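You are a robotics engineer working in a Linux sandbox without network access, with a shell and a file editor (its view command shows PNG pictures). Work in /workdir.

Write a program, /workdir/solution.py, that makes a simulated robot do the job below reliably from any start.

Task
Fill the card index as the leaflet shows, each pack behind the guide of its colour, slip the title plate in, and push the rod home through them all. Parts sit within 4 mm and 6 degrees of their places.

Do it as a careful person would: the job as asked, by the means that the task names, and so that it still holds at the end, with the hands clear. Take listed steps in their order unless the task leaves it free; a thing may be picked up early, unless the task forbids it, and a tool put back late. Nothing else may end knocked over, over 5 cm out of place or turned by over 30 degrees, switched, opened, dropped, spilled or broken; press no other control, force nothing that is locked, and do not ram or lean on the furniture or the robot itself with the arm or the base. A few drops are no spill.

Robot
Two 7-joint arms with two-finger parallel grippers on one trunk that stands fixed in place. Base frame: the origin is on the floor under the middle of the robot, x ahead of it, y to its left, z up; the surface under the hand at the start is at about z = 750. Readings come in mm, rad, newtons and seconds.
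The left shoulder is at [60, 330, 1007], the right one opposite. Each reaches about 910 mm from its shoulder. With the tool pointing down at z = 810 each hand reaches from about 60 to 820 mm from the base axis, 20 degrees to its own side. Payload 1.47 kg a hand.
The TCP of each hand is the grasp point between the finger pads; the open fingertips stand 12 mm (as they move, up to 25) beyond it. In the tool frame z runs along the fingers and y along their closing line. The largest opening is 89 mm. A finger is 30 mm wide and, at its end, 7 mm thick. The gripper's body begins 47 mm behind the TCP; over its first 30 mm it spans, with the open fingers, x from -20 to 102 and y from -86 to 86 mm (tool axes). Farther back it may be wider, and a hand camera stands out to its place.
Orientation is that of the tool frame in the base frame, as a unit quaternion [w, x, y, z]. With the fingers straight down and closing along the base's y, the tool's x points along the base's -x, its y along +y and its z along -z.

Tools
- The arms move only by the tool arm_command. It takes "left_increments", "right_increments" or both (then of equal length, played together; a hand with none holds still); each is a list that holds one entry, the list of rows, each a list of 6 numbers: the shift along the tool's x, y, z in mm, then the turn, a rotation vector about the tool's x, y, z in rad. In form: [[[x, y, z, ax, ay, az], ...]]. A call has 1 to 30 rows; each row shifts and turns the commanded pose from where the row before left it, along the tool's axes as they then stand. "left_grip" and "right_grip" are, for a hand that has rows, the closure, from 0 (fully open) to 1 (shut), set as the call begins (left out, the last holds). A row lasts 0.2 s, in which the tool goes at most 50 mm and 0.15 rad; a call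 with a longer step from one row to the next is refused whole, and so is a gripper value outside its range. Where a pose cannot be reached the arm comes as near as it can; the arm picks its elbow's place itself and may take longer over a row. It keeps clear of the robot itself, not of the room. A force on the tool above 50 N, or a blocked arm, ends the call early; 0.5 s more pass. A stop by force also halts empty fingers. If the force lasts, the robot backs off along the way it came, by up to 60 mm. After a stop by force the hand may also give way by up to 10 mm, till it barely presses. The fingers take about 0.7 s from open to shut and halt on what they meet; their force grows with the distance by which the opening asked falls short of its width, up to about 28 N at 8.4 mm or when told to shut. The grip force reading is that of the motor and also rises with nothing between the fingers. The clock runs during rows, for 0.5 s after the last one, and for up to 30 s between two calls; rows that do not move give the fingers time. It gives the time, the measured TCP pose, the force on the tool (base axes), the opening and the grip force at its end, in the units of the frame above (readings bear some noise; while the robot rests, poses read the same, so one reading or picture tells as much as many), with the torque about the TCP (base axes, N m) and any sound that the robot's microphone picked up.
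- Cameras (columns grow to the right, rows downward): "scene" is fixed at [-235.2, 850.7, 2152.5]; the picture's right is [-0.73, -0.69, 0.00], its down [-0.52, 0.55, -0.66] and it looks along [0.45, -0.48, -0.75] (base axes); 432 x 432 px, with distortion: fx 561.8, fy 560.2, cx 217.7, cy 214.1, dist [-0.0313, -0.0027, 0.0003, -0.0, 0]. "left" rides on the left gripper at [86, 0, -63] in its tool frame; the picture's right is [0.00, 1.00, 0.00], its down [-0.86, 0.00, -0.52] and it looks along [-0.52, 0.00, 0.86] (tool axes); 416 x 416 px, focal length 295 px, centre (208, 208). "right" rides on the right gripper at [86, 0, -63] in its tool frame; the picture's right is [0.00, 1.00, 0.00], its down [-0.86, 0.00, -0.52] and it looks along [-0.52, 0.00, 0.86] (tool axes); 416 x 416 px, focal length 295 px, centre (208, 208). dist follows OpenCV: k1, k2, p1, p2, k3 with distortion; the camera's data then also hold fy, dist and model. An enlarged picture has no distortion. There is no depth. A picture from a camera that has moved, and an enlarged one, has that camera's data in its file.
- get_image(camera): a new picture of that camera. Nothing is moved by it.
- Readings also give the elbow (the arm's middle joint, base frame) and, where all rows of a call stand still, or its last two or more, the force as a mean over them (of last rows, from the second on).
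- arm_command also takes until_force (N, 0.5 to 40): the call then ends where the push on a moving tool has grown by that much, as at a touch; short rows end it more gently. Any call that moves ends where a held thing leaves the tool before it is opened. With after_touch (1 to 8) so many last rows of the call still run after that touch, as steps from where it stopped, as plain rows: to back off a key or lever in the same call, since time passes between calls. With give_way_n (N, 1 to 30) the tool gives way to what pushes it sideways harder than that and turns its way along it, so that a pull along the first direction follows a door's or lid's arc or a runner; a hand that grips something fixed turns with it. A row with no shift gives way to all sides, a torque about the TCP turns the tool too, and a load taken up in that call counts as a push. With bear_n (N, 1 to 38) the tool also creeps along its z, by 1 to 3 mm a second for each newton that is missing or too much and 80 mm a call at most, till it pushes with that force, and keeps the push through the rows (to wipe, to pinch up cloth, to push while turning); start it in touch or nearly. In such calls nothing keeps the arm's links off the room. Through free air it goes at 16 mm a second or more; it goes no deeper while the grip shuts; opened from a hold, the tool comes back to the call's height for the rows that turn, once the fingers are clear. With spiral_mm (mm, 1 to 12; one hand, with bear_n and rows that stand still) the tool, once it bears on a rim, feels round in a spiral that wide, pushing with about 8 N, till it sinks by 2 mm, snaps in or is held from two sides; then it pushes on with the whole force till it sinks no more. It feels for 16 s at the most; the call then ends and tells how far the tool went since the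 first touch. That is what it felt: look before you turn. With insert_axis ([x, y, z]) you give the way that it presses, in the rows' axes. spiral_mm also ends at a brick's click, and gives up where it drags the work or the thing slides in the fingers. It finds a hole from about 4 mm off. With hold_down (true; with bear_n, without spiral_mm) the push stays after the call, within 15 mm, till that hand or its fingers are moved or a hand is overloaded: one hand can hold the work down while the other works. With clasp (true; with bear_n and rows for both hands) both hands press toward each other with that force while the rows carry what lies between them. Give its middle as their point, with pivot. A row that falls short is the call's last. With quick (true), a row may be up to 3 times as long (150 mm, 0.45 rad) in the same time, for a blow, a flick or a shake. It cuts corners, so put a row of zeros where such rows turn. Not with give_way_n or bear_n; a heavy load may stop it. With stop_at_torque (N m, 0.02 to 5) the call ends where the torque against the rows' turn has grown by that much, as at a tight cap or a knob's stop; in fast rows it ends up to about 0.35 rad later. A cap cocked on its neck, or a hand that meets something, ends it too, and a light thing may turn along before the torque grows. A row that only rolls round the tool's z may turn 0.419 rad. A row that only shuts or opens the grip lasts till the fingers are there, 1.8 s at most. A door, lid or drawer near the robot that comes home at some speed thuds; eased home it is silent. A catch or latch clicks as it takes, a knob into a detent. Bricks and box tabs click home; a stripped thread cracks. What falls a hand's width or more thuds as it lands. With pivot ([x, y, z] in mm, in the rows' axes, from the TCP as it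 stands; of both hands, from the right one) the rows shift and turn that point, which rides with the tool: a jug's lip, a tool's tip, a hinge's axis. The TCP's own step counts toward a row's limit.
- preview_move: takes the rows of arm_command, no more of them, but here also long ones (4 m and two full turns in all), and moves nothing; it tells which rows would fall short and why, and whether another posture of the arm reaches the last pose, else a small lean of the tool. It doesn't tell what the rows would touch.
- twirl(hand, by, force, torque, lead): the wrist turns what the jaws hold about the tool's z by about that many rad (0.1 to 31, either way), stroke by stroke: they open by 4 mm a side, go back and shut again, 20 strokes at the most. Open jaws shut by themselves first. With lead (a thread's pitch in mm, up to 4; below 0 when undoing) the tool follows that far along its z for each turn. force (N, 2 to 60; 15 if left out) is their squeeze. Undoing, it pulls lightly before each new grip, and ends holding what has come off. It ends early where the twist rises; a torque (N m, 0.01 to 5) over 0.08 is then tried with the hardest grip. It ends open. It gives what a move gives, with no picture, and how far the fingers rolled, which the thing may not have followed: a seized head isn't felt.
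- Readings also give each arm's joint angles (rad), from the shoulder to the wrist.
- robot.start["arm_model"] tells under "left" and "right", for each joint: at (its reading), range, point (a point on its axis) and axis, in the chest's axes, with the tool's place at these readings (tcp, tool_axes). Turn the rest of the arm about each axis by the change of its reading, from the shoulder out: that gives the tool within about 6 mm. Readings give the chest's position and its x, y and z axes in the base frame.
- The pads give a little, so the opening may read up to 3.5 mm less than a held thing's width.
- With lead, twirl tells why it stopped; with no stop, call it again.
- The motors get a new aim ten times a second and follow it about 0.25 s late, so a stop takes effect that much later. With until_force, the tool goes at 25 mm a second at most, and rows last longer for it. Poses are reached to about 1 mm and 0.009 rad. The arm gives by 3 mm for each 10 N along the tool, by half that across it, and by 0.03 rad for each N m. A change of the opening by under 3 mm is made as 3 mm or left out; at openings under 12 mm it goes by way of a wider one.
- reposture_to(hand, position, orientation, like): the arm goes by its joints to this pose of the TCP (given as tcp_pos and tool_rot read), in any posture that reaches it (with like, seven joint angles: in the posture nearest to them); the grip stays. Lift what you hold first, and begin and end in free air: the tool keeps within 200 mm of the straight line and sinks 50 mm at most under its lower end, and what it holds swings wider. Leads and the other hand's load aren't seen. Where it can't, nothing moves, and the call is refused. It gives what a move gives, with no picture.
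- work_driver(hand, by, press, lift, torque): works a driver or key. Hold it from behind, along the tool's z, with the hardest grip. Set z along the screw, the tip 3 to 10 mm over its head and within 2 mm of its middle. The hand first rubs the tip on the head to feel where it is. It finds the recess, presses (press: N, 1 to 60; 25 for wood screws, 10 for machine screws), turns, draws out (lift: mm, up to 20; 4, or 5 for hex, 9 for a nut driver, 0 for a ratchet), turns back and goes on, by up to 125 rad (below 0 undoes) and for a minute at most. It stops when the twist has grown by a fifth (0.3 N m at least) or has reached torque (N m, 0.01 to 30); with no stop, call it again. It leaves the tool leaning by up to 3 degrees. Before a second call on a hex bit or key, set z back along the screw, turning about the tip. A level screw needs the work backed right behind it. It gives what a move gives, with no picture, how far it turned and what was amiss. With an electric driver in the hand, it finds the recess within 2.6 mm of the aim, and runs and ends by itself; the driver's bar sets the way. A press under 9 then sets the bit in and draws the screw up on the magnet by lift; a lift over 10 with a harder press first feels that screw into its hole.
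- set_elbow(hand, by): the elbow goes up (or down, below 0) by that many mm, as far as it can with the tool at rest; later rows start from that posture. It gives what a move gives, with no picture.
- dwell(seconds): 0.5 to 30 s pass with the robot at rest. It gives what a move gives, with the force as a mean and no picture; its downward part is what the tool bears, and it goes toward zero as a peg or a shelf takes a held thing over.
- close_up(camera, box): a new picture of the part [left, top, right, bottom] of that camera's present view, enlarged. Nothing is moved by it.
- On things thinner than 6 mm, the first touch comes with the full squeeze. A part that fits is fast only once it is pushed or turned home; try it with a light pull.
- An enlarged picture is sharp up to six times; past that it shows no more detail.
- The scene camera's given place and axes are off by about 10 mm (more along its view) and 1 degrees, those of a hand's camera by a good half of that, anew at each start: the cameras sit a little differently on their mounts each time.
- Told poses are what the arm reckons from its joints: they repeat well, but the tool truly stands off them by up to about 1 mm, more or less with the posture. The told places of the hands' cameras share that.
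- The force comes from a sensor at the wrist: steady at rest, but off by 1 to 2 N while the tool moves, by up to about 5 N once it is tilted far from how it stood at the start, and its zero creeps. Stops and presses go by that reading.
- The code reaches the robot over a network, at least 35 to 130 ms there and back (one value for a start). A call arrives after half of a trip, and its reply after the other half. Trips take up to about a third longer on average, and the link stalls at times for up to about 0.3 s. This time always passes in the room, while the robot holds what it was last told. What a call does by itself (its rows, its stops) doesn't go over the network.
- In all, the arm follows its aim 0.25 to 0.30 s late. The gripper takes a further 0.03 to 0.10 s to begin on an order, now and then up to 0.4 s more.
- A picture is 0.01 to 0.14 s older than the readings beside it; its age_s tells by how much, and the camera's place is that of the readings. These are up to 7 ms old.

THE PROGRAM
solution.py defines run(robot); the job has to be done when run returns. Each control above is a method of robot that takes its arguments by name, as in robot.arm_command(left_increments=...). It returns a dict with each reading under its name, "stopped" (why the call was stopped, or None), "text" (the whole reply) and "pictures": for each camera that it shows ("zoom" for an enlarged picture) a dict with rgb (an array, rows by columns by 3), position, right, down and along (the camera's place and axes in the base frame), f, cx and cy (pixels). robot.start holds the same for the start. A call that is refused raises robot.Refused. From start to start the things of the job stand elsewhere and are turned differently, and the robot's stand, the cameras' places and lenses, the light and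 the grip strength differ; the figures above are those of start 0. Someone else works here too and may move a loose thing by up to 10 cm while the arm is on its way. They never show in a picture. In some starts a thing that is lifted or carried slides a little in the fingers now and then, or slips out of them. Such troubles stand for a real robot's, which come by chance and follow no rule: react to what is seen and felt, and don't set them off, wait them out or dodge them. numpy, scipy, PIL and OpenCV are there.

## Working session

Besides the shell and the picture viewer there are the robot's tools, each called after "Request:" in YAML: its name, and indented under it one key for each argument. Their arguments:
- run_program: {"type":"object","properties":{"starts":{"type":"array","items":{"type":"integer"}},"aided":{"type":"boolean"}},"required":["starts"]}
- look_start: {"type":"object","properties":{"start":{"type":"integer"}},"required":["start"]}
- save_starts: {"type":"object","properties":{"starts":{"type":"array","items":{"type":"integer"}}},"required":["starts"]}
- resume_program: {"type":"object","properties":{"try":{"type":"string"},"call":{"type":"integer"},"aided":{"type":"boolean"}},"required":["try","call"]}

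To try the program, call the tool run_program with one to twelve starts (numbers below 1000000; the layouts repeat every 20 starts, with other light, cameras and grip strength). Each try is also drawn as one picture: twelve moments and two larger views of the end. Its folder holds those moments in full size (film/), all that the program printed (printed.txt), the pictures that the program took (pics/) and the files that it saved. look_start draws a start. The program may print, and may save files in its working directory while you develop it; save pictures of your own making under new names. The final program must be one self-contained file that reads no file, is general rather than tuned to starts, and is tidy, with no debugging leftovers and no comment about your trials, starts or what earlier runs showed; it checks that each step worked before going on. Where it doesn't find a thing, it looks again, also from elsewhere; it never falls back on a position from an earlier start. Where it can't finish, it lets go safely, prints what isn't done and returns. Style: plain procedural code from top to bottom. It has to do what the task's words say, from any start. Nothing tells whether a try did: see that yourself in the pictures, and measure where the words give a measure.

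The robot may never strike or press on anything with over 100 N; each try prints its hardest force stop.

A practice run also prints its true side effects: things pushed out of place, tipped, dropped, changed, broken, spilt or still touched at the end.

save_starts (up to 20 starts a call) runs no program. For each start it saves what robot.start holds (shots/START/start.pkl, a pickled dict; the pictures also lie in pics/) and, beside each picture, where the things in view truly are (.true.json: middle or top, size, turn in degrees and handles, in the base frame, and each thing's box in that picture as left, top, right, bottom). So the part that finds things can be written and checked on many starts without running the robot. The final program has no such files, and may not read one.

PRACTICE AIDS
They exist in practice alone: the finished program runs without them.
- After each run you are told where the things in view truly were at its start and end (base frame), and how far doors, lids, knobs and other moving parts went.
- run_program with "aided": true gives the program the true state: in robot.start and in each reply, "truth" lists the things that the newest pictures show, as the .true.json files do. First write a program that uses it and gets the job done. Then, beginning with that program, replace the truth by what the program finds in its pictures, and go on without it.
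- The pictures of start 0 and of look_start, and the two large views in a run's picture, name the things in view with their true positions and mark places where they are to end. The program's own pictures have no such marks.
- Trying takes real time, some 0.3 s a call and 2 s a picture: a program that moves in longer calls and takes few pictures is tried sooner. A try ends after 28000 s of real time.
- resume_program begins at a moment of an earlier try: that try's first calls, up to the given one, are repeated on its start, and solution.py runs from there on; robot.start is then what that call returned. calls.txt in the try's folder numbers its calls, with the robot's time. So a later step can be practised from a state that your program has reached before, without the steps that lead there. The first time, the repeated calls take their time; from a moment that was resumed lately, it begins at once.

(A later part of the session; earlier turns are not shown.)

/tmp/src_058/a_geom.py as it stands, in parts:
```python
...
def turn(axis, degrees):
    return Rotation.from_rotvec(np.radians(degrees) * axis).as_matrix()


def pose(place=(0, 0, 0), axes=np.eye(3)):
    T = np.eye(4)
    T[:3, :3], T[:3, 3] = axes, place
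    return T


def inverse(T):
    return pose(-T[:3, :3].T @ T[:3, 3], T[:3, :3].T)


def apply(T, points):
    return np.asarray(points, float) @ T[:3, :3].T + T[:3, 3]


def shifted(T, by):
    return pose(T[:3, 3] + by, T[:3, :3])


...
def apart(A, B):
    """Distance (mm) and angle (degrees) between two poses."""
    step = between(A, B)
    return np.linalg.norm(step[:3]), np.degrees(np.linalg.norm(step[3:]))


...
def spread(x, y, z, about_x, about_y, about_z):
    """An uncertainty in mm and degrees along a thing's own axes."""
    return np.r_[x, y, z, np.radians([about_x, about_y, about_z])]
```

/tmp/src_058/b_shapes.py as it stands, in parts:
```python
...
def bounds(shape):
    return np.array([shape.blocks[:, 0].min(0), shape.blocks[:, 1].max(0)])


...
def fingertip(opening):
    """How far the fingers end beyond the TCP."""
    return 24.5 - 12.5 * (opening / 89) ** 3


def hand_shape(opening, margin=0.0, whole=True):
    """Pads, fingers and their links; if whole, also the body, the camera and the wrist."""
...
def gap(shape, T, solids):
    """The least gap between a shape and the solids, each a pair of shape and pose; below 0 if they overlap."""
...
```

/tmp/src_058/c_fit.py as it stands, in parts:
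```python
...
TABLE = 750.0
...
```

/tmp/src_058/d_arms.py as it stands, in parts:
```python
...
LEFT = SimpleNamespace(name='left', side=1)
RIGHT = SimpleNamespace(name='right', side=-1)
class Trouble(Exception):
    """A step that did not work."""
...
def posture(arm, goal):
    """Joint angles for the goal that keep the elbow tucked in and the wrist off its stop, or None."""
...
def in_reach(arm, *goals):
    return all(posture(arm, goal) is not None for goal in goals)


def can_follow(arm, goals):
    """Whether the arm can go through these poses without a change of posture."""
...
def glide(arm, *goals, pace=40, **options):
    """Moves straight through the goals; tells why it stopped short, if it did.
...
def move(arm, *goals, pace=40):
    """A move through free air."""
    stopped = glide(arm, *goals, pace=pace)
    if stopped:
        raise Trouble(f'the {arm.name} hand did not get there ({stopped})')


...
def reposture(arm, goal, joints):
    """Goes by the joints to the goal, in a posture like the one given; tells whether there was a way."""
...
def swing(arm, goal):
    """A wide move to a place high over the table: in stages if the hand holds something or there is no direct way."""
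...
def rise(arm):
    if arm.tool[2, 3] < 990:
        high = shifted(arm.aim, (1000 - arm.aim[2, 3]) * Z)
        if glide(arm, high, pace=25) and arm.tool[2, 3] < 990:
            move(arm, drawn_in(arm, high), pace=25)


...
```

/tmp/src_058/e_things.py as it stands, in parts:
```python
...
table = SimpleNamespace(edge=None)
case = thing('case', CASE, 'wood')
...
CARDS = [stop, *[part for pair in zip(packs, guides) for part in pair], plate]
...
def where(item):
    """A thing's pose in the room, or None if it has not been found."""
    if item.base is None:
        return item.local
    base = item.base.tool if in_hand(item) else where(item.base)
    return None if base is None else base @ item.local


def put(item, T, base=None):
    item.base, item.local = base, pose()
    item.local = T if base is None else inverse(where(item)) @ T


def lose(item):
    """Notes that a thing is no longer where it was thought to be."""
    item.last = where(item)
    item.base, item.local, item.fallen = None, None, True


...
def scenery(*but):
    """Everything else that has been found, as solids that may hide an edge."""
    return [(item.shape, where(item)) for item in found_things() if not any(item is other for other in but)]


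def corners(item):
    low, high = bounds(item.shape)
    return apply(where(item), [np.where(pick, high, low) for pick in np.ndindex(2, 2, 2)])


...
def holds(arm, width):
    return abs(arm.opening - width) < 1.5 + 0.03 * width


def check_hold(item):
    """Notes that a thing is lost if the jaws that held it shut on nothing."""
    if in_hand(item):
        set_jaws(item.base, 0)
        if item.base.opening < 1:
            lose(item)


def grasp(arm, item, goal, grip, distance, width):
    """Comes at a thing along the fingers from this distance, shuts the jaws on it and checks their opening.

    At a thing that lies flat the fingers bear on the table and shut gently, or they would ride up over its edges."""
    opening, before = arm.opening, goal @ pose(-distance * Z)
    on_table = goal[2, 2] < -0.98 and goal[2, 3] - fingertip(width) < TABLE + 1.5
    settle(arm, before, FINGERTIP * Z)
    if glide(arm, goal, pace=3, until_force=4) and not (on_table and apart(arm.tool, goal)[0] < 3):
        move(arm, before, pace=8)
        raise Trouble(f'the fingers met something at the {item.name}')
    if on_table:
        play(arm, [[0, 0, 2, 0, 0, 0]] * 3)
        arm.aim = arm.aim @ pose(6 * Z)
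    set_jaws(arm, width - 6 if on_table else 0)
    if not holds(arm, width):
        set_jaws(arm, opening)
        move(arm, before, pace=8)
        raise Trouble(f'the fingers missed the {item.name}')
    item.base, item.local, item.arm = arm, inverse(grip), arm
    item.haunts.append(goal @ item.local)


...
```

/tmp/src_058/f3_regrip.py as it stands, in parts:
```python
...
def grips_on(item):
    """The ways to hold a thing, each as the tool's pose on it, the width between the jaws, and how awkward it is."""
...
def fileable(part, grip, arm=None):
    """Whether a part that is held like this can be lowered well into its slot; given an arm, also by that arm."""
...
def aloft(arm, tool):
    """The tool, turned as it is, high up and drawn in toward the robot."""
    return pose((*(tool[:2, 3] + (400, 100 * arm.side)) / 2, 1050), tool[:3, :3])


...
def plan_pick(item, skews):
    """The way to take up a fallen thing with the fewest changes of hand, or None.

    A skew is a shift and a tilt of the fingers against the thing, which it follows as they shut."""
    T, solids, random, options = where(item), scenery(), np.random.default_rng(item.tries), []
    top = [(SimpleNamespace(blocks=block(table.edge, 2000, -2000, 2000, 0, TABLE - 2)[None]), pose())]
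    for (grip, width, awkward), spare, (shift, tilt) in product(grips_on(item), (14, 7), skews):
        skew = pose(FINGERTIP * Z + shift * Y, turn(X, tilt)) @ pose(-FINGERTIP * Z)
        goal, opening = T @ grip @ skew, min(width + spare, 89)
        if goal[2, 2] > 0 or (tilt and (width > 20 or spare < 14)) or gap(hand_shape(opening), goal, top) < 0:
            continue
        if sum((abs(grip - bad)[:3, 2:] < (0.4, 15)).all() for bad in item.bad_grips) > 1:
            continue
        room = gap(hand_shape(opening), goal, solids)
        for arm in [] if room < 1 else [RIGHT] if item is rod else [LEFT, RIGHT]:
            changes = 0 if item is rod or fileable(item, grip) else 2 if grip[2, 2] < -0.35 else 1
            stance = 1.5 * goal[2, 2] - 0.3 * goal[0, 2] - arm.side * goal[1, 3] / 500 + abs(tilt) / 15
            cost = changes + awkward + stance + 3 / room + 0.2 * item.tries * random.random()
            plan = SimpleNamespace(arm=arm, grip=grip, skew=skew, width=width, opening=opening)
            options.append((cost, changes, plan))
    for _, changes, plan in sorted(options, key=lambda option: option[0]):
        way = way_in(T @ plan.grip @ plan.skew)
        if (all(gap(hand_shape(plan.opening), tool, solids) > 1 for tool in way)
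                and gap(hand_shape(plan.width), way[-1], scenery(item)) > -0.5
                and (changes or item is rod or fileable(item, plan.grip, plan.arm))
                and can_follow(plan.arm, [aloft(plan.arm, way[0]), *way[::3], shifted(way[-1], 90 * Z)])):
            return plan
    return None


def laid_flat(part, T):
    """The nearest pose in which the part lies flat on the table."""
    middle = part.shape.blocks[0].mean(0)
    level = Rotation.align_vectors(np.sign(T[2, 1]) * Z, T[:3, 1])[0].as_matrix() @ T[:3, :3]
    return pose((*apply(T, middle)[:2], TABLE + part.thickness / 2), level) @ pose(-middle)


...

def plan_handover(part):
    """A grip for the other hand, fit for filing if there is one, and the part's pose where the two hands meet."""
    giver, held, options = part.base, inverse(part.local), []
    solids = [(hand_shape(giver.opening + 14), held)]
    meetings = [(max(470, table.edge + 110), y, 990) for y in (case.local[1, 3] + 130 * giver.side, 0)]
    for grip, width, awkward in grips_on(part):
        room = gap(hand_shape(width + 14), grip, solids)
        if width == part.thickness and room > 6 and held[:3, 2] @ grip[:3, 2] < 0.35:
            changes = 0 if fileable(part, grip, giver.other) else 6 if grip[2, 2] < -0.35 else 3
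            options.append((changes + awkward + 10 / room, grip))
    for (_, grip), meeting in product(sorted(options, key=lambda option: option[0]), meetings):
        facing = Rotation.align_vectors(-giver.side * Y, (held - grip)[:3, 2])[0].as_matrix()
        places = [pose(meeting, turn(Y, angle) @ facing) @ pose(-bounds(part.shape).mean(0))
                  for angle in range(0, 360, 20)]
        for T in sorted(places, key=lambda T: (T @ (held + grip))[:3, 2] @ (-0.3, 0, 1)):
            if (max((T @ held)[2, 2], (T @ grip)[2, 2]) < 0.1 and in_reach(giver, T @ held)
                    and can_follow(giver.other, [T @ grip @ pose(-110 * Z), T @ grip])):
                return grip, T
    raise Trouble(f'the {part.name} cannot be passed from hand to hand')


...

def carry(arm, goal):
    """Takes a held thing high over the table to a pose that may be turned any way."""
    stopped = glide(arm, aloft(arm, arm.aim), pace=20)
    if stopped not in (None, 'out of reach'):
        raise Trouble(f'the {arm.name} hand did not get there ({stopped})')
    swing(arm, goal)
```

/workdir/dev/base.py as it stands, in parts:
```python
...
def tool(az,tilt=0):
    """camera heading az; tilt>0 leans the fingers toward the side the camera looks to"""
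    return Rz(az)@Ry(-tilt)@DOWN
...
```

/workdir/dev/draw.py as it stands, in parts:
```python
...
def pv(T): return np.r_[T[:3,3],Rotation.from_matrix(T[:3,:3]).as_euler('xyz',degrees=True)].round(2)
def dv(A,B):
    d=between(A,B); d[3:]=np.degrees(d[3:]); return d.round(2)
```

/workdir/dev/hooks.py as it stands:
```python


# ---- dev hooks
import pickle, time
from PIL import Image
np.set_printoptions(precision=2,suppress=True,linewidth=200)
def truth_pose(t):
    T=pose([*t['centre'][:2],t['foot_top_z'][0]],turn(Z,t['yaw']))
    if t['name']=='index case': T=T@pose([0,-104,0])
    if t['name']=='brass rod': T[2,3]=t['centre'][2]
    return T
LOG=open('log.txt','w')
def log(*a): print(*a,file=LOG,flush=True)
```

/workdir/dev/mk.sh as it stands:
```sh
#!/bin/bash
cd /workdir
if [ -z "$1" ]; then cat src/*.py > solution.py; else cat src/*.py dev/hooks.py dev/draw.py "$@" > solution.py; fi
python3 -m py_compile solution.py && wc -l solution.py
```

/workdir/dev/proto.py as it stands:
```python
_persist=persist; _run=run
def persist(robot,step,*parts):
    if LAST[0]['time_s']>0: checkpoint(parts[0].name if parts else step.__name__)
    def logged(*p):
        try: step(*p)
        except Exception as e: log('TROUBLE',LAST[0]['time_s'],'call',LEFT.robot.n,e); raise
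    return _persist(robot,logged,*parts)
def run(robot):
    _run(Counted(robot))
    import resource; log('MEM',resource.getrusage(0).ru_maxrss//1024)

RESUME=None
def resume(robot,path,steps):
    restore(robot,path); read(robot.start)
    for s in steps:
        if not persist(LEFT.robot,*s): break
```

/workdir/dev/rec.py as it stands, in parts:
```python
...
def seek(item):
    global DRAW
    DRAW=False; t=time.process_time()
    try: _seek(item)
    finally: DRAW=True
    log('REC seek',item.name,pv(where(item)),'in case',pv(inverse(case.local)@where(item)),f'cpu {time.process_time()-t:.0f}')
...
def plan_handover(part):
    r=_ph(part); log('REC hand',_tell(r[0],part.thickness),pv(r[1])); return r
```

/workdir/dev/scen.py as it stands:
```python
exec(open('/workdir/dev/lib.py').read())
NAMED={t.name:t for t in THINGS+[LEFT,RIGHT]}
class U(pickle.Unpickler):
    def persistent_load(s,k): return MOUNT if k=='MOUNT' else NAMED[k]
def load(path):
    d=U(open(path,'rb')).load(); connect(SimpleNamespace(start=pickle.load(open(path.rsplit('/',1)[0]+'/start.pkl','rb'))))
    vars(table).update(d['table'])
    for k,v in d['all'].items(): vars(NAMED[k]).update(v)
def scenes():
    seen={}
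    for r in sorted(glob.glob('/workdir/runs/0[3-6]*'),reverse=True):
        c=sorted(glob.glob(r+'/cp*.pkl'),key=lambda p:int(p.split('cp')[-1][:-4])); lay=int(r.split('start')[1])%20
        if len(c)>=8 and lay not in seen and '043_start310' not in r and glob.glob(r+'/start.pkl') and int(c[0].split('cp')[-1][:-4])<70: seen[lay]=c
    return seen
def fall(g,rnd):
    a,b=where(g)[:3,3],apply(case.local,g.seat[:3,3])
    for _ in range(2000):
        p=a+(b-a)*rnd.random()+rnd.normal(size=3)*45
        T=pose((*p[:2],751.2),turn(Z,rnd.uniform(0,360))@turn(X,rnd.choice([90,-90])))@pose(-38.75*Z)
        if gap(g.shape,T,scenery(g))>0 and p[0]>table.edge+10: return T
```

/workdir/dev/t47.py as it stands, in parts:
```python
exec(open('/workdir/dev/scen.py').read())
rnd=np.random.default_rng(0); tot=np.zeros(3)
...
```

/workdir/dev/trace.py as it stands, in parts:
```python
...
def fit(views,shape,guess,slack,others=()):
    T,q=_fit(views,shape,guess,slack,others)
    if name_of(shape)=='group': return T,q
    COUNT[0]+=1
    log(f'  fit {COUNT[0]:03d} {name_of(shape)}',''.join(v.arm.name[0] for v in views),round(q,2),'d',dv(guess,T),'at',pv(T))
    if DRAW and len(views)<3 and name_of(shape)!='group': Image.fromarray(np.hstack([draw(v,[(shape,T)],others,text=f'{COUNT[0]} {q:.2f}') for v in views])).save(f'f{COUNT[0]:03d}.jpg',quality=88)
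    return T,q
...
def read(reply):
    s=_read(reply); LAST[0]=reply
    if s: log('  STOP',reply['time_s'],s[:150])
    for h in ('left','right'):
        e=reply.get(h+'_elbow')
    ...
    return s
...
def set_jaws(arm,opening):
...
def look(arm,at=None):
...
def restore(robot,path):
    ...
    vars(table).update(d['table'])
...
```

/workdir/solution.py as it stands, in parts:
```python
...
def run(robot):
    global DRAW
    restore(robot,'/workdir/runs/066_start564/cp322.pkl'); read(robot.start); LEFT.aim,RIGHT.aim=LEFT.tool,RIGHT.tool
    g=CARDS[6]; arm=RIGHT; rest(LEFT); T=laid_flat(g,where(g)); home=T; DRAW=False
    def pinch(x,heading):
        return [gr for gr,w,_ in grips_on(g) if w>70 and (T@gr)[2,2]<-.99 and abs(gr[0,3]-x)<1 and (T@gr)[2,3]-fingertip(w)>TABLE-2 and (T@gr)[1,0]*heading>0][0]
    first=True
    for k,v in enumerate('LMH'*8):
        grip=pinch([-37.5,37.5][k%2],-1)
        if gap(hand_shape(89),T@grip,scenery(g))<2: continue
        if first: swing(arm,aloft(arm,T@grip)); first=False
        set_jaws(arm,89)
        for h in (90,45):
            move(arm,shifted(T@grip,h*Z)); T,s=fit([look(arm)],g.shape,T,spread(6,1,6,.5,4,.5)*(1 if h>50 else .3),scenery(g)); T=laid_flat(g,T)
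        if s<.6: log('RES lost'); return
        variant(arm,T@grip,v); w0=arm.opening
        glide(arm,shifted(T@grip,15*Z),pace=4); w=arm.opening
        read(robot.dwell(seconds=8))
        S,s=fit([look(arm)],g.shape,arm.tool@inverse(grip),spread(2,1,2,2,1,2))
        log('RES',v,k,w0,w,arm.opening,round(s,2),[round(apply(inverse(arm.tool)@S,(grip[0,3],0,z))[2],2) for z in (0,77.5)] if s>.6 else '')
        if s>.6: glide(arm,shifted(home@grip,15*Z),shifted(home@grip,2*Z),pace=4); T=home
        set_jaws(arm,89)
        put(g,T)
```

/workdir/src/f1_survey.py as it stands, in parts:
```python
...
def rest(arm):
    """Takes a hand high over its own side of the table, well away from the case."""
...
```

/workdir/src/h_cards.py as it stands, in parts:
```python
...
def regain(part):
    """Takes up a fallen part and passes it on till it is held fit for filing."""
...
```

Request:
resume_program:
  try: "066_start564"
  call: 553

```text
start 564: the program ran to its end; ended at 1494 s after 382 calls; force stops 0; side effects: none; picture: runs/068_start564/film.png
truly, at the start (base frame, mm): index case middle [422.0, 20.0, 794.0], turned 102.0 degrees; index pack middle [417.0, 267.0, 795.0], turned 5.0 degrees; tab guide middle [469.0, -416.0, 805.0], turned 18.0 degrees; index pack middle [427.0, 159.0, 795.0], turned 5.0 degrees; tab guide middle [440.0, -325.0, 805.0], turned 18.0 degrees; index pack middle [411.0, 338.0, 795.0], turned 5.0 degrees; tab guide middle [479.0, -447.0, 805.0], turned 18.0 degrees; index pack middle [424.0, 195.0, 795.0], turned 5.0 degrees; tab guide middle [430.0, -295.0, 805.0], turned 18.0 degrees; index pack middle [414.0, 302.0, 795.0], turned 5.0 degrees; tab guide middle [459.0, -386.0, 805.0], turned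 18.0 degrees; index pack middle [420.0, 231.0, 795.0], turned 5.0 degrees; tab guide middle [449.0, -356.0, 805.0], turned 18.0 degrees; back stop middle [598.0, 172.0, 785.0], turned 21.0 degrees; title plate middle [420.0, -264.0, 778.0], turned 18.0 degrees; brass rod middle [597.0, -377.0, 770.0], turned -14.0 degrees
truly, at the end (base frame, mm): index case middle [485.0, -1.0, 794.0], turned -90.0 degrees; index pack middle [417.0, 266.0, 795.0], turned 5.0 degrees; tab guide middle [469.0, -416.0, 805.0], turned 18.0 degrees; index pack middle [427.0, 159.0, 795.0], turned 5.0 degrees; index pack middle [411.0, 338.0, 795.0], turned 5.0 degrees; tab guide middle [479.0, -447.0, 805.0], turned 18.0 degrees; index pack middle [499.0, -1.0, 795.0], turned -90.0 degrees; tab guide middle [443.0, -146.0, 751.0], turned -70.0 degrees; index pack middle [527.0, 0.0, 795.0], turned -90.0 degrees; tab guide middle [513.0, -1.0, 805.0], turned -90.0 degrees; index pack middle [555.0, 0.0, 795.0], turned -90.0 degrees; tab guide middle [541.0, 0.0, 805.0], turned -90.0 degrees; back stop middle [575.0, 0.0, 793.0], turned -90.0 degrees; title plate middle [420.0, -264.0, 778.0], turned 18.0 degrees; brass rod middle [597.0, -377.0, 770.0], turned -14.0 degrees; guide sorter middle [449.0, -356.0, 763.0], turned 18.0 degrees
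```

```bash
cd /workdir; grep -E "RES" runs/068_start564/log.txt | sed 's/np.float64//g' | cut -c1-170;  grep -E "ROT" runs/068_start564/log.txt | head -18
```

```text
RES L 0 77.2 77.2 77.2 0.77 [(14.18), (14.04)]
RES M 1 76.8 76.3 76.3 0.3 
RES L 3 78.0 76.3 76.3 0.51 
RES H 5 77.2 77.2 77.2 0.69 [(11.7), (11.68)]
RES L 6 76.8 76.0 76.0 0.49 
RES M 7 77.2 76.8 76.8 0.75 [(14.18), (15.12)]
RES H 8 76.8 76.8 76.3 0.48 
RES L 9 76.0 75.7 75.7 0.31 
RES H 11 76.3 76.0 76.0 0.39 
RES M 13 77.5 77.2 77.2 0.68 [(12.83), (14.08)]
RES H 14 76.8 76.8 76.8 0.76 [(14.08), (13.93)]
RES L 15 77.2 77.2 77.2 0.67 [(13.12), (14.31)]
RES M 16 76.8 76.8 76.8 0.77 [(14.03), (13.98)]
RES H 17 76.8 76.0 76.0 0.48 
RES L 18 77.2 77.2 77.2 0.76 [(14.14), (14.09)]
RES M 19 76.8 76.3 76.3 0.46 
RES H 20 76.8 76.8 76.8 0.75 [(14.24), (14.17)]
RES L 21 77.5 77.2 77.2 0.68 [(12.8), (14.17)]
RES M 22 77.2 77.2 77.2 0.77 [(14.03), (13.95)]
RES H 23 76.8 76.0 76.0 0.41 
ROT0 [ 0.47 -0.74  2.25] [0.01, 0.02, -0.01] [-0.4 -0.5  3.5] 84.3
ROT 80 [ 0.23 -0.94  1.15] [-0.01, 0.02, 0.01] [-0.2  0.   5.4] 80.8 0.9
ROT 76 [ 0.24 -0.4  -0.45] [0.04, 0.06, -0.01] [-2.  -1.4  9.9] 77.2 12.0
ROT0 [-0.31 -2.73  2.25] [0.05, -0.03, -0.01] [0.4 0.8 8.6] 86.0
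ROT 80 [-0.33 -2.95  0.25] [0.04, -0.09, 0.01] [-0.6 -0.4  3.6] 80.4 0.7
ROT 76 [-0.23 -3.23 -0.65] [0.04, -0.02, 0.01] [-0.2 -0.2  2.2] 76.8 0.9
ROT0 [-0.21 -0.51  1.95] [0.05, 0.03, 0.0] [ 0.7 -0.5  3.6] 84.0
ROT 80 [-0.27 -0.64  1.15] [0.03, 0.07, 0.02] [-0.5 -0.7  6.6] 81.6 3.2
ROT 76 [-0.18 -1.14 -1.25] [0.12, -0.05, -0.04] [ 0.4 -0.1  8.2] 78.0 2.4
ROT0 [ 0.49 -1.19  1.55] [-0.12, 0.46, 0.05] [-3.6 -2.7 17.8] 82.5
ROT 80 [ 0.48 -2.04  5.45] [0.04, 0.13, 0.02] [-0.2 -1.6  9.2] 90.4 2.1
ROT 76 [ 0.1  -4.2  -0.25] [-0.16, 0.31, 0.05] [-4.  -3.  24.3] 77.2 10.6
ROT0 [ 0.04 -0.47  2.05] [0.01, 0.08, 0.02] [ 0.4 -0.2  3. ] 84.0
ROT 80 [-0.24 -0.57  1.25] [-0.06, 0.13, 0.0] [-0.7 -0.6  6.2] 81.6 2.2
ROT 76 [-0.13 -1.17 -0.45] [0.0, 0.14, 0.0] [-0.4 -0.6  8.5] 76.8 19.3
ROT0 [ 0.1  -0.82  2.65] [-0.09, 0.16, 0.03] [-0.9 -0.4  6.9] 84.8
ROT 80 [ 0.32 -0.85 -0.05] [-0.06, 0.19, 0.01] [-3.1 -1.  13.8] 78.0 7.0
ROT 76 [ 0.49 -1.64  0.35] [-0.01, 0.15, 0.0] [-1.8 -0.7 11.7] 79.2 6.2
```

```bash
cd /workdir; cat > /tmp/x.py <<'E'

def run(robot):
    global DRAW
    restore(robot,'/workdir/runs/066_start564/cp322.pkl'); read(robot.start); LEFT.aim,RIGHT.aim=LEFT.tool,RIGHT.tool
    g=CARDS[6]; T=laid_flat(g,where(g)); home=shifted(T,(25,12,0)); DRAW=False; arm=LEFT; rest(RIGHT)
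    for k in range(12):
        O=[gr for gr,w,_ in grips_on(g) if w>70 and (T@gr)[2,2]<-.99 and abs(gr[0,3])>37 and (T@gr)[2,3]-fingertip(w)>TABLE-2 and gap(hand_shape(89),T@gr,scenery(g))>2 and can_follow(arm,[aloft(arm,T@gr),T@gr])]
        if not O: log('RES none'); return
        grip=O[k%len(O)]
        swing(arm,aloft(arm,T@grip)); set_jaws(arm,89)
        for h in (90,45):
            move(arm,shifted(T@grip,h*Z)); T,s=fit([look(arm)],g.shape,T,spread(2,1,2,.5,1,.5),scenery(g)); T=laid_flat(g,T)
        r=(T@grip)[:2,3]-arm.points[0,:2]; stage='grasp'
        try:
            grasp(arm,g,T@grip,grip,16,77.5); stage='lift'
            move(arm,shifted(arm.aim,25*Z),pace=4); set_jaws(arm,0)
            if not holds(arm,77.5): raise Trouble('squeeze')
            stage='up'; move(arm,shifted(arm.aim,25*Z),shifted(arm.aim,65*Z),pace=8)
            S,s=fit([look(arm)],g.shape,where(g),spread(2,1,2,2,1,2)); log('DEPTH',[round(apply(inverse(arm.tool)@S,(grip[0,3],0,z))[2],2) for z in (0,77.5)],dv(where(g),S))
            stage='carry'; _,H=plan_handover(g); log('HAND',dv(arm.aim,H@grip)); carry(arm,H@grip); stage='wait'; read(robot.dwell(seconds=15))
            S,s=fit([look(arm)],g.shape,where(g),spread(2,1,2,2,1,2)); log('DEPTH',[round(apply(inverse(arm.tool)@S,(grip[0,3],0,z))[2],2) for z in (0,77.5)],dv(where(g),S))
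            if not holds(arm,77.5): raise Trouble('wait')
            stage='back'; swing(arm,aloft(arm,home@grip)); move(arm,shifted(home@grip,60*Z),pace=20); move(arm,shifted(home@grip,2*Z),pace=6); set_jaws(arm,89); T=home; put(g,T); rise(arm)
            log('RES',k,'ok',round(r@(T@grip)[:2,1]/np.hypot(*r),2))
        except Trouble as e:
            log('RES',k,stage,str(e)[:60],round(r@(T@grip)[:2,1]/np.hypot(*r),2)); put(g,T); lose(g); seek(g); T=laid_flat(g,where(g))
            if max(apart(T,where(g)))>3: log('RES not flat'); return
            home=T
E
dev/mk.sh dev/trace.py dev/proto.py dev/rec.py /tmp/x.py
```

```text
1950 solution.py
```

Request:
resume_program:
  try: "066_start564"
  call: 553

```text
start 564: the program ran to its end; ended at 960 s after 58 calls; force stops 0; side effects: none; picture: runs/069_start564/film.png
truly, at the start (base frame, mm): index case middle [422.0, 20.0, 794.0], turned 102.0 degrees; index pack middle [417.0, 267.0, 795.0], turned 5.0 degrees; tab guide middle [469.0, -416.0, 805.0], turned 18.0 degrees; index pack middle [427.0, 159.0, 795.0], turned 5.0 degrees; tab guide middle [440.0, -325.0, 805.0], turned 18.0 degrees; index pack middle [411.0, 338.0, 795.0], turned 5.0 degrees; tab guide middle [479.0, -447.0, 805.0], turned 18.0 degrees; index pack middle [424.0, 195.0, 795.0], turned 5.0 degrees; tab guide middle [430.0, -295.0, 805.0], turned 18.0 degrees; index pack middle [414.0, 302.0, 795.0], turned 5.0 degrees; tab guide middle [459.0, -386.0, 805.0], turned 18.0 degrees; index pack middle [420.0, 231.0, 795.0], turned 5.0 degrees; tab guide middle [449.0, -356.0, 805.0], turned 18.0 degrees; back stop middle [598.0, 172.0, 785.0], turned 21.0 degrees; title plate middle [420.0, -264.0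, 778.0], turned 18.0 degrees; brass rod middle [597.0, -377.0, 770.0], turned -14.0 degrees
truly, at the end (base frame, mm): index case middle [485.0, -1.0, 794.0], turned -90.0 degrees; index pack middle [417.0, 266.0, 795.0], turned 5.0 degrees; tab guide middle [469.0, -416.0, 805.0], turned 18.0 degrees; index pack middle [427.0, 159.0, 795.0], turned 5.0 degrees; tab guide middle [440.0, -325.0, 805.0], turned 18.0 degrees; index pack middle [411.0, 338.0, 795.0], turned 5.0 degrees; tab guide middle [479.0, -447.0, 805.0], turned 18.0 degrees; index pack middle [500.0, -1.0, 795.0], turned -90.0 degrees; tab guide middle [455.0, 82.0, 790.0], turned 144.0 degrees; index pack middle [527.0, 0.0, 795.0], turned -90.0 degrees; tab guide middle [513.0, -1.0, 805.0], turned -90.0 degrees; index pack middle [555.0, 0.0, 795.0], turned -90.0 degrees; tab guide middle [541.0, 0.0, 805.0], turned -90.0 degrees; back stop middle [575.0, 0.0, 793.0], turned -90.0 degrees; title plate middle [420.0, -264.0, 778.0], turned 18.0 degrees; brass rod middle [597.0, -377.0, 770.0], turned -14.0 degrees
```

```bash
cd /workdir; grep -E "RES|DEPTH|HAND" runs/069_start564/log.txt | sed 's/np.float64//g' | cut -c1-140
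```

```text
DEPTH [(15.69), (15.56)] [-1.57  0.93 -0.09  0.1  -0.25 -0.32]
HAND [-217.15 -165.55 -155.9    49.28   30.55  110.  ]
DEPTH [(15.56), (15.35)] [-1.54  0.86 -0.07  0.15 -0.12 -0.24]
RES 0 back the left arm was stopped (stopped (left hand): the held thin -0.33
RES not flat
```

```bash
cd /workdir; cat > /tmp/x.py <<'E'

def run(robot):
    global DRAW
    restore(robot,'/workdir/runs/066_start564/cp322.pkl'); read(robot.start); LEFT.aim,RIGHT.aim=LEFT.tool,RIGHT.tool
    g=CARDS[6]; T=laid_flat(g,where(g)); home=shifted(T,(25,12,0)); DRAW=False; arm=LEFT; rest(RIGHT)
    for k in range(6):
        O=[(abs(((T@gr)[:2,3]-a.points[0,:2])@(T@gr)[:2,1]),i,a,gr) for a in (LEFT,RIGHT) for i,(gr,w,_) in enumerate(grips_on(g)) if w>70 and (T@gr)[2,2]<-.99 and abs(gr[0,3])>37 and (T@gr)[2,3]-fingertip(w)>TABLE-2 and gap(hand_shape(89),T@gr,scenery(g))>2 and can_follow(a,[aloft(a,T@gr),T@gr])]
        if not O: log('RES none'); return
        _,_,arm,grip=min(O,key=lambda o:o[0]/np.hypot(*((T@o[3])[:2,3]-o[2].points[0,:2]))); rest(arm.other)
        swing(arm,aloft(arm,T@grip)); set_jaws(arm,89)
        for h in (90,45):
            move(arm,shifted(T@grip,h*Z)); T,s=fit([look(arm)],g.shape,T,spread(2,1,2,.5,1,.5),scenery(g)); T=laid_flat(g,T)
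        r=(T@grip)[:2,3]-arm.points[0,:2]; stage='grasp'; dot=round(r@(T@grip)[:2,1]/np.hypot(*r),2)
        try:
            grasp(arm,g,T@grip,grip,16,77.5); stage='lift'
            move(arm,shifted(arm.aim,25*Z),pace=4); set_jaws(arm,0)
            if not holds(arm,77.5): raise Trouble('squeeze')
            stage='up'; move(arm,shifted(arm.aim,25*Z),shifted(home@grip,125*Z),pace=8); A=arm.aim
            def depth():
                S,s=fit([look(arm)],g.shape,where(g),spread(2,1,2,2,1,2)); log('DEPTH',stage,[round(apply(inverse(arm.tool)@S,(grip[0,3],0,z))[2],2) for z in (0,77.5)],dv(where(g),S))
            depth(); sg=-np.sign(arm.joints[6])
            B=pose(A[:3,3]+(0,0,25),turn(X,-25*arm.side)@A[:3,:3]@turn(Z,70*sg))
            for mode in ('slow','fast','swing'):
                for c in range(5):
                    stage=f'{mode}{c}'
                    for G in (B,A):
                        if mode=='swing': reposture(arm,G,posture(arm,G))
                        else: move(arm,G,pace=12 if mode=='slow' else 28)
                depth()
            move(arm,shifted(home@grip,60*Z),pace=10); move(arm,shifted(home@grip,2*Z),pace=6); set_jaws(arm,89); T=home; put(g,T); rise(arm)
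            log('RES',k,'ok',arm.name,dot)
        except Trouble as e:
            log('RES',k,stage,str(e)[:40],arm.name,dot); put(g,T); lose(g); seek(g); T=laid_flat(g,where(g))
            if max(apart(T,where(g)))>3: log('RES not flat'); return
E
dev/mk.sh dev/trace.py dev/proto.py dev/rec.py /tmp/x.py
```

```text
1956 solution.py
```

Request:
resume_program:
  try: "066_start564"
  call: 553

```text
start 564: the program ran to its end; ended at 1331 s after 307 calls; force stops 0; side effects: none; picture: runs/070_start564/film.png
truly, at the start (base frame, mm): index case middle [422.0, 20.0, 794.0], turned 102.0 degrees; index pack middle [417.0, 267.0, 795.0], turned 5.0 degrees; tab guide middle [469.0, -416.0, 805.0], turned 18.0 degrees; index pack middle [427.0, 159.0, 795.0], turned 5.0 degrees; tab guide middle [440.0, -325.0, 805.0], turned 18.0 degrees; index pack middle [411.0, 338.0, 795.0], turned 5.0 degrees; tab guide middle [479.0, -447.0, 805.0], turned 18.0 degrees; index pack middle [424.0, 195.0, 795.0], turned 5.0 degrees; tab guide middle [430.0, -295.0, 805.0], turned 18.0 degrees; index pack middle [414.0, 302.0, 795.0], turned 5.0 degrees; tab guide middle [459.0, -386.0, 805.0], turned 18.0 degrees; index pack middle [420.0, 231.0, 795.0], turned 5.0 degrees; tab guide middle [449.0, -356.0, 805.0], turned 18.0 degrees; back stop middle [598.0, 172.0, 785.0], turned 21.0 degrees; title plate middle [420.0, -264.0, 778.0], turned 18.0 degrees; brass rod middle [597.0, -377.0, 770.0], turned -14.0 degrees
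truly, at the end (base frame, mm): index case middle [485.0, -1.0, 794.0], turned -90.0 degrees; index pack middle [417.0, 266.0, 795.0], turned 5.0 degrees; tab guide middle [469.0, -416.0, 805.0], turned 18.0 degrees; index pack middle [427.0, 159.0, 795.0], turned 5.0 degrees; tab guide middle [440.0, -325.0, 805.0], turned 18.0 degrees; index pack middle [411.0, 338.0, 795.0], turned 5.0 degrees; tab guide middle [479.0, -447.0, 805.0], turned 18.0 degrees; index pack middle [499.0, -1.0, 795.0], turned -90.0 degrees; tab guide middle [426.0, -178.0, 763.0], turned -16.0 degrees; index pack middle [527.0, 0.0, 795.0], turned -90.0 degrees; tab guide middle [513.0, -1.0, 805.0], turned -90.0 degrees; index pack middle [555.0, 0.0, 795.0], turned -90.0 degrees; tab guide middle [541.0, 0.0, 805.0], turned -90.0 degrees; back stop middle [575.0, 0.0, 793.0], turned -90.0 degrees; title plate middle [420.0, -264.0, 778.0], turned 18.0 degrees; brass rod middle [597.0, -377.0, 770.0], turned -14.0 degrees
```

```bash
cd /workdir; grep -E "RES|DEPTH|HAND" runs/070_start564/log.txt | sed 's/np.float64//g' | cut -c1-140
```

```text
DEPTH up [(15.67), (16.1)] [-2.23  1.    0.   -0.32  0.12  0.18]
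RES 0 slow1 the left hand did not get there (stopped left 0.29
RES 1 up the left hand did not get there (stopped left 0.37
RES 2 lift the left hand did not get there (stopped left 0.31
RES 3 lift the left hand did not get there (stopped left 0.32
DEPTH up [(14.66), (13.88)] [-0.3  -0.22  0.7   0.58 -0.19 -0.51]
RES 4 slow0 the left hand did not get there (stopped left 0.31
DEPTH up [(15.62), (15.89)] [-1.75  1.12  0.31 -0.2  -0.03 -0.07]
RES 5 slow0 the left hand did not get there (stopped left 0.72
RES not flat
```

```bash
cd /workdir; cp -r src /tmp/src_063; python3 - <<'E'
import re
def sub(f,a,b):
    s=open(f).read(); assert s.count(a)==1,(f,a,s.count(a)); open(f,'w').write(s.replace(a,b))
sub('src/e_things.py','''        arm.aim = arm.aim @ pose(6 * Z)
    set_jaws(arm, width - 6 if on_table else 0)
''','''        arm.aim = arm.aim @ pose(6 * Z)
        set_jaws(arm, width - 6)
        glide(arm, arm.tool, pace=1)
    else:
        set_jaws(arm, 0)
''')
sub('src/e_things.py','''def grasp(arm, item, goal, grip, distance, width):''','''def at_table(tool, width):
    """Whether fingers that hold this width stand on the table."""
    return tool[2, 2] < -0.98 and tool[2, 3] - fingertip(width) < TABLE + 1.5


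def grasp(arm, item, goal, grip, distance, width):''')
sub('src/e_things.py','''    opening, before = arm.opening, goal @ pose(-distance * Z)
    on_table = goal[2, 2] < -0.98 and goal[2, 3] - fingertip(width) < TABLE + 1.5
''','''    opening, before, on_table = arm.opening, goal @ pose(-distance * Z), at_table(goal, width)
''')
sub('src/f3_regrip.py','''            cost = changes + awkward + stance + 3 / room''','''            outward = goal[:2, 3] - arm.points[0, :2]
            rocking = at_table(goal, width) * (outward @ goal[:2, 1]) ** 2 / (outward @ outward)
            cost = changes + awkward + stance + 2 * rocking + 3 / room''')
sub('src/f3_regrip.py','''    A skew is a shift and a tilt of the fingers against the thing, which it follows as they shut."""''',
'''    A skew is a shift and a tilt of the fingers against the thing, which it follows as they shut.
    Fingers that bear on the table rock least if they shut across the arm's reach."""''')
s=open('src/f3_regrip.py').read(); a=s.index('def plan_handover'); b=s.index('def carry')
s=s[:a]+'''def second_grips(part):
    """Grips by the faces that are free for the other hand, first those that are fit for filing."""
    giver, held, options = part.base, inverse(part.local), []
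    for grip, width, awkward in grips_on(part):
        room = gap(hand_shape(width + 14), grip, [(hand_shape(giver.opening + 14), held)])
        if width == part.thickness and room > 6 and held[:3, 2] @ grip[:3, 2] < 0.35:
            changes = 0 if fileable(part, grip, giver.other) else 6 if grip[2, 2] < -0.35 else 3
            options.append((changes + awkward + 10 / room, grip))
    return [grip for _, grip in sorted(options, key=lambda option: option[0])]


def meetings(part):
    """Pairs of a grip for the other hand and a pose of the part in which to pass it, the best first.

    A hold by the edges bears little travel, so such a part is offered right above where it is."""
    giver, held, grips = part.base, inverse(part.local), second_grips(part)
    if giver.opening > part.thickness + 5:
        T = shifted(where(part), max(930 - corners(part)[:, 2].mean(), 0) * Z)
        yield from ((grip, T) for grip in grips if (T @ grip)[1, 2] * giver.side > 0.2)
    for grip, y in product(grips, (case.local[1, 3] + 130 * giver.side, 0)):
        facing = Rotation.align_vectors(-giver.side * Y, (held - grip)[:3, 2])[0].as_matrix()
        middle = (max(470, table.edge + 110), y, 990)
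        places = [pose(middle, turn(Y, angle) @ facing) @ pose(-bounds(part.shape).mean(0))
                  for angle in range(0, 360, 20)]
        yield from ((grip, T) for T in sorted(places, key=lambda T: (T @ (held + grip))[:3, 2] @ (-0.3, 0, 1)))


def plan_handover(part):
    """The other hand's grip, and the poses of the giving hand and of the taking one before it closes in."""
    giver = part.base
    for grip, T in meetings(part):
        offer, ready = T @ inverse(part.local), T @ grip @ pose(-125 * Z)
        ready[2, 3] = max(ready[2, 3], 990)
        if max(offer[2, 2], ready[2, 2]) < 0.1 and in_reach(giver, offer) and can_follow(giver.other, [ready, T @ grip]):
            return grip, offer, ready
    raise Trouble(f'the {part.name} cannot be passed from hand to hand')


def hand_over(part):
    """Passes a part to the other hand, for a better grip."""
    giver, taker = part.base, part.base.other
    grip, offer, ready = plan_handover(part)
    rest(taker)
    if apart(giver.tool, offer)[1] < 2:
        move(giver, offer, pace=10)
    else:
        carry(giver, offer)
    swing(taker, ready)
    set_jaws(taker, part.thickness + 14)
    for distance, slack in ((100, 3), (40, 1)):
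        move(taker, where(part) @ grip @ pose(-distance * Z), pace=15)
        T, share = fit([look(giver), look(taker)], part.shape, where(part), slack * spread(1, 1, 1, 1, 1, 1))
        if share < 0.4:
            move(taker, taker.aim @ pose(-80 * Z))
            raise Trouble(f'the {part.name} is not seen in the fingers')
        put(part, T, giver)
    grasp(taker, part, T @ grip, grip, 16, part.thickness)
    set_jaws(giver, giver.opening + 14)
    move(giver, giver.aim @ pose(-100 * Z), pace=15)
    rest(giver)


'''+s[b:]
open('src/f3_regrip.py','w').write(s)
sub('dev/rec.py',"pv(r[1])); return r","pv(r[1]),'turn',round(apart(part.base.tool,r[1])[1])); return r")
E
cat > dev/t48.py <<'E'
exec(open('/workdir/dev/scen.py').read())
rnd=np.random.default_rng(0)
for lay,c in sorted(scenes().items()):
    res=[]
    for k in range(5):
        load(c[3+2*(k%2)]); g=next(x for x in guides if x.base is sorter); T=fall(g,rnd)
        if T is None: continue
        put(g,T); g.tries=1; p=plan_pick(g,[(0,0)])
        if p is None: res.append('  --    '); continue
        a=p.arm; a.tool=a.aim=shifted(T@p.grip,90*Z); a.opening=p.width; g.base,g.local=a,inverse(p.grip)
        r=a.tool[:2,3]-a.points[0,:2]
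        grip,offer,ready=plan_handover(g)
        res.append(f"{a.name[0]}{abs(r@a.tool[:2,1])/np.hypot(*r):.1f}{'=' if apart(a.tool,offer)[1]<2 else 'T'}{'f' if fileable(g,grip,a.other) else '2'}  ")
    print('%2d'%lay,table.edge,''.join(res),flush=True)
E
OMP_NUM_THREADS=1 timeout 570 python3 dev/t48.py
```

```text
 0 381.0 r1.0=2  r0.6=f    --      --      --    
 1 381.0 r0.1=f    --    r0.0=2  r0.7=f  r1.0=2  
 2 330.0 r0.3=f    --    r0.2=2  r0.9=f  r0.2=2  
 3 279.0 r0.8=f  r1.0=f  l0.2Tf  r0.8=f  r0.1=f  
 4 279.0 r0.3=f  l0.3=f  l0.1=2  r0.3=f  r0.0=2  
 5 279.0 r0.9=f  r0.9=f  r0.7=f  r0.6=f  r0.2=2  
 6 231.0 l0.4=f  r0.8=f    --    r0.6=f  r0.8=f  
 7 381.0   --      --    l0.9Tf  r0.4=2  
 8 231.0 l0.4Tf    --      --      --    l0.7=2  
 9 231.0 r0.5=2    --    r0.0T2  r0.8=2  r0.8=2  
11 378.0 l0.7=2  r0.3=2  r0.9=f    --    l0.6=2  
12 432.0   --    r0.3=f  r0.4=2  r0.1=2  r0.4=2  
13 429.0 r1.0=f    --      --      --      --    
14 330.0 l0.1=f  r0.9=f    --    r0.9=f  l0.0=2  
15 330.0 r0.9=2  r0.4=2    --    r0.3=f  r0.6=f  
16 330.0 r0.8=2    --    r0.7=f  r0.6=2    --    
17 429.0 r0.9=2    --    r0.5=f  r0.9=f    --    
18 330.0 r0.7=f  r0.9=f  r0.5=f  l0.1Tf  r0.9=2  
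19 330.0 r0.5=2  r0.7=f  r0.6=f  r0.6=2  r0.6=2  
```

```bash
cd /workdir; cat > dev/lay.py <<'E'

def lay(part,place,yaws):
    arm=part.base; rest(arm.other)
    for yaw in yaws:
        T=pose((*place,TABLE+5),turn(Z,yaw)@turn(X,22))@pose((0,30,-10)); T[2,3]=TABLE+5; G=T@inverse(part.local)
        if can_follow(arm,[aloft(arm,G),shifted(G,130*Z),G]) and gap(hand_shape(50),G,scenery(part))>5 and G[2,2]<-.5: break
    else: raise Trouble('no lay')
    carry(arm,aloft(arm,G)); move(arm,shifted(G,130*Z),G,pace=20)
    set_jaws(arm,50); lose(part); move(arm,shifted(arm.aim,60*Z),pace=10); rise(arm)
def back(part):
    check_hold(part)
    if where(part) is None: seek(part)
    regain(part)
E
cat > /tmp/x.py <<'E'

def run(robot):
    global DRAW
    restore(robot,'/workdir/runs/066_start564/cp322.pkl'); read(robot.start); LEFT.aim,RIGHT.aim=LEFT.tool,RIGHT.tool
    g=CARDS[6]; rnd=np.random.default_rng(0)
    for k in range(4):
        log('RES round',k)
        if not persist(LEFT.robot,back,g): return
        try: lay(g,[(590,-160),(450,-150),(560,-150),(450,-150)][k],rnd.uniform(0,360,60))
        except Trouble as e: log('RES',e)
E
dev/mk.sh dev/trace.py dev/proto.py dev/rec.py dev/lay.py /tmp/x.py
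```

```text
1975 solution.py
```

Request:
resume_program:
  try: "066_start564"
  call: 553

```text
start 564: the program ran to its end; ended at 1827 s after 616 calls; force stops 0; side effects: none; picture: runs/071_start564/film.png
truly, at the start (base frame, mm): index case middle [422.0, 20.0, 794.0], turned 102.0 degrees; index pack middle [417.0, 267.0, 795.0], turned 5.0 degrees; tab guide middle [469.0, -416.0, 805.0], turned 18.0 degrees; index pack middle [427.0, 159.0, 795.0], turned 5.0 degrees; tab guide middle [440.0, -325.0, 805.0], turned 18.0 degrees; index pack middle [411.0, 338.0, 795.0], turned 5.0 degrees; tab guide middle [479.0, -447.0, 805.0], turned 18.0 degrees; index pack middle [424.0, 195.0, 795.0], turned 5.0 degrees; tab guide middle [430.0, -295.0, 805.0], turned 18.0 degrees; index pack middle [414.0, 302.0, 795.0], turned 5.0 degrees; tab guide middle [459.0, -386.0, 805.0], turned 18.0 degrees; index pack middle [420.0, 231.0, 795.0], turned 5.0 degrees; tab guide middle [449.0, -356.0, 805.0], turned 18.0 degrees; back stop middle [598.0, 172.0, 785.0], turned 21.0 degrees; title plate middle [420.0, -264.0, 778.0], turned 18.0 degrees; brass rod middle [597.0, -377.0, 770.0], turned -14.0 degrees
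truly, at the end (base frame, mm): index case middle [485.0, -1.0, 794.0], turned -90.0 degrees; index pack middle [417.0, 266.0, 795.0], turned 5.0 degrees; tab guide middle [469.0, -416.0, 805.0], turned 18.0 degrees; tab guide middle [440.0, -325.0, 805.0], turned 18.0 degrees; index pack middle [411.0, 338.0, 795.0], turned 5.0 degrees; tab guide middle [479.0, -447.0, 805.0], turned 18.0 degrees; index pack middle [499.0, -1.0, 795.0], turned -90.0 degrees; tab guide middle [454.0, -147.0, 751.0], turned 58.0 degrees; index pack middle [527.0, 0.0, 795.0], turned -90.0 degrees; tab guide middle [513.0, -1.0, 805.0], turned -90.0 degrees; index pack middle [555.0, 0.0, 795.0], turned -90.0 degrees; tab guide middle [541.0, 0.0, 805.0], turned -90.0 degrees; back stop middle [575.0, 0.0, 793.0], turned -90.0 degrees; title plate middle [420.0, -264.0, 778.0], turned 18.0 degrees; brass rod middle [597.0, -377.0, 770.0], turned -14.0 degrees; guide sorter middle [449.0, -356.0, 763.0], turned 18.0 degrees
Trouble: the pink guide did not come up
Trouble: the pink guide did not come up
Trouble: the fingers missed the pink guide
Trouble: the fingers missed the pink guide
Trouble: the left hand did not get there (stopped in row 11 (left hand): the held thing left the tool; the commanded pose is now the measured one)
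Trouble: the fingers missed the pink guide
```

```bash
cd /workdir; grep -E "^(RES|REC|TROUBLE)" runs/071_start564/log.txt | sed 's/np.float64//g; s/  */ /g; s/\(\.[0-9]\)[0-9]/\1/g; s/in case.*//; s/(stopped.*held thing/LOST/; s/array.*//' | cut -c1-135
```

```text
RES round 0
REC plan 1 cpu 0 ('left', 'w77.5 at [-38. 2. 39.] dir [-0. 1. -0.] cam [ 1. 0. -0.]', 89.0, 
TROUBLE 886.0 call 336 the pink guide did not come up
REC seek pink guide [ 403.5 -161.3 750.5 -89.8 -0. -70.6] 
REC plan 1 cpu 0 ('left', 'w77.5 at [-38. 2. 39.] dir [-0. 1. -0.] cam [ 1. 0. -0.]', 84.5, 
TROUBLE 960.6 call 384 the pink guide did not come up
REC seek pink guide [ 401.3 -166.6 751.6 -90.5 -0.5 -68.4] 
REC plan 1 cpu 0 ('left', 'w77.5 at [-19. 2. 39.] dir [-0. 1. -0.] cam [ 1. 0. -0.]', 89.0, 
TROUBLE 1035.4 call 432 the fingers missed the pink guide
REC seek pink guide [ 403.1 -169.5 751.3 -90.5 0.0 -68.4] 
REC plan 1 cpu 0 ('left', 'w77.5 at [-19. 2. 39.] dir [-0. 1. -0.] cam [ 1. 0. -0.]', 89.0, 
TROUBLE 1107.0 call 479 the fingers missed the pink guide
REC seek pink guide [ 404.2 -171.2 751.2 -90.5 -0.1 -68.4] 
REC plan 1 cpu 0 ('left', 'w77.5 at [38. 2. 39.] dir [ 0. 1. -0.] cam [-1. 0. -0.]', 89.0, 
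TROUBLE 1184.4 call 526 the left hand did not get there LOST left the tool; the commanded pose is now the measured one)
REC seek pink guide [ 395.6 -169.4 751.2 -90.6 -0.0 -69.7] 
REC plan 1 cpu 0 ('left', 'w77.5 at [19. 2. 39.] dir [-0. 1. -0.] cam [ 1. 0. -0.]', 89.0, 
TROUBLE 1256.6 call 573 the fingers missed the pink guide
REC seek pink guide [ 400.8 -172.9 751.1 -90.1 0.1 -68.0] 
REC plan 1 cpu 0 ('left', 'w77.5 at [38. 2. 39.] dir [-0. 1. -0.] cam [ 1. 0. -0.]', 89.0, 
REC hand w2.4 at [41. 0. 39.] dir [-0.8 0. 0.6] cam [0.6 0. 0.8] [ 453.2 -193.5 944.6 179.9 -0.1 -68.2] turn 0
REC hand w2.4 at [ 8. 0. 83.] dir [-0. 0. -1.] cam [ 1. -0. -0.] [ 458.5 -177.7 1032.7 147.6 -61.1 119.0] turn 112
RES round 1
REC seek pink guide [ 617.4 -186.4 751.0 89.7 -0.7 -130.2] 
REC plan 1 cpu 0 ('right', 'w77.5 at [-38. -2. 39.] dir [-0. -1. 0.] cam [ 1. -0. 0.]', 89.0, 
REC hand w2.4 at [38. 0. 66.] dir [-0. 0. -1.] cam [ 1. -0. -0.] [ 614.2 -132.3 944.7 179.9 0.2 -130.2 ] turn 0
RES round 2
REC seek pink guide [ 411.1 -138.5 751.2 90.2 0.0 74.1] 
REC plan 1 cpu 0 ('right', 'w77.5 at [-38. -2. 39.] dir [ 0. -1. 0.] cam [-1. -0. -0.]', 89.0, 
REC hand w2.4 at [41. 0. 39.] dir [-1. 0. -0.] cam [-0. 0. 1.] [ 441.3 -183.3 944.5 180. 0. -106.0] turn 0
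REC hand w2.4 at [ 8. 0. 83.] dir [-0. 0. -1.] cam [ 1. -0. -0.] [ 459.5 181.4 1029.1 -159.2 -43.0 -104.5] turn 108
RES round 3
REC seek pink guide [ 527.5 -175.7 751.1 90.3 -0.2 124.2] 
REC plan 1 cpu 0 ('right', 'w77.5 at [-38. -2. 39.] dir [-0. -1. 0.] cam [ 1. -0. 0.]', 89.0, 
REC hand w2.4 at [18. 0. 66.] dir [-0.6 0. -0.8] cam [-0.8 0. 0.6] [ 582.4 -184.2 944.7 179.9 0.2 124.5] turn 0
```

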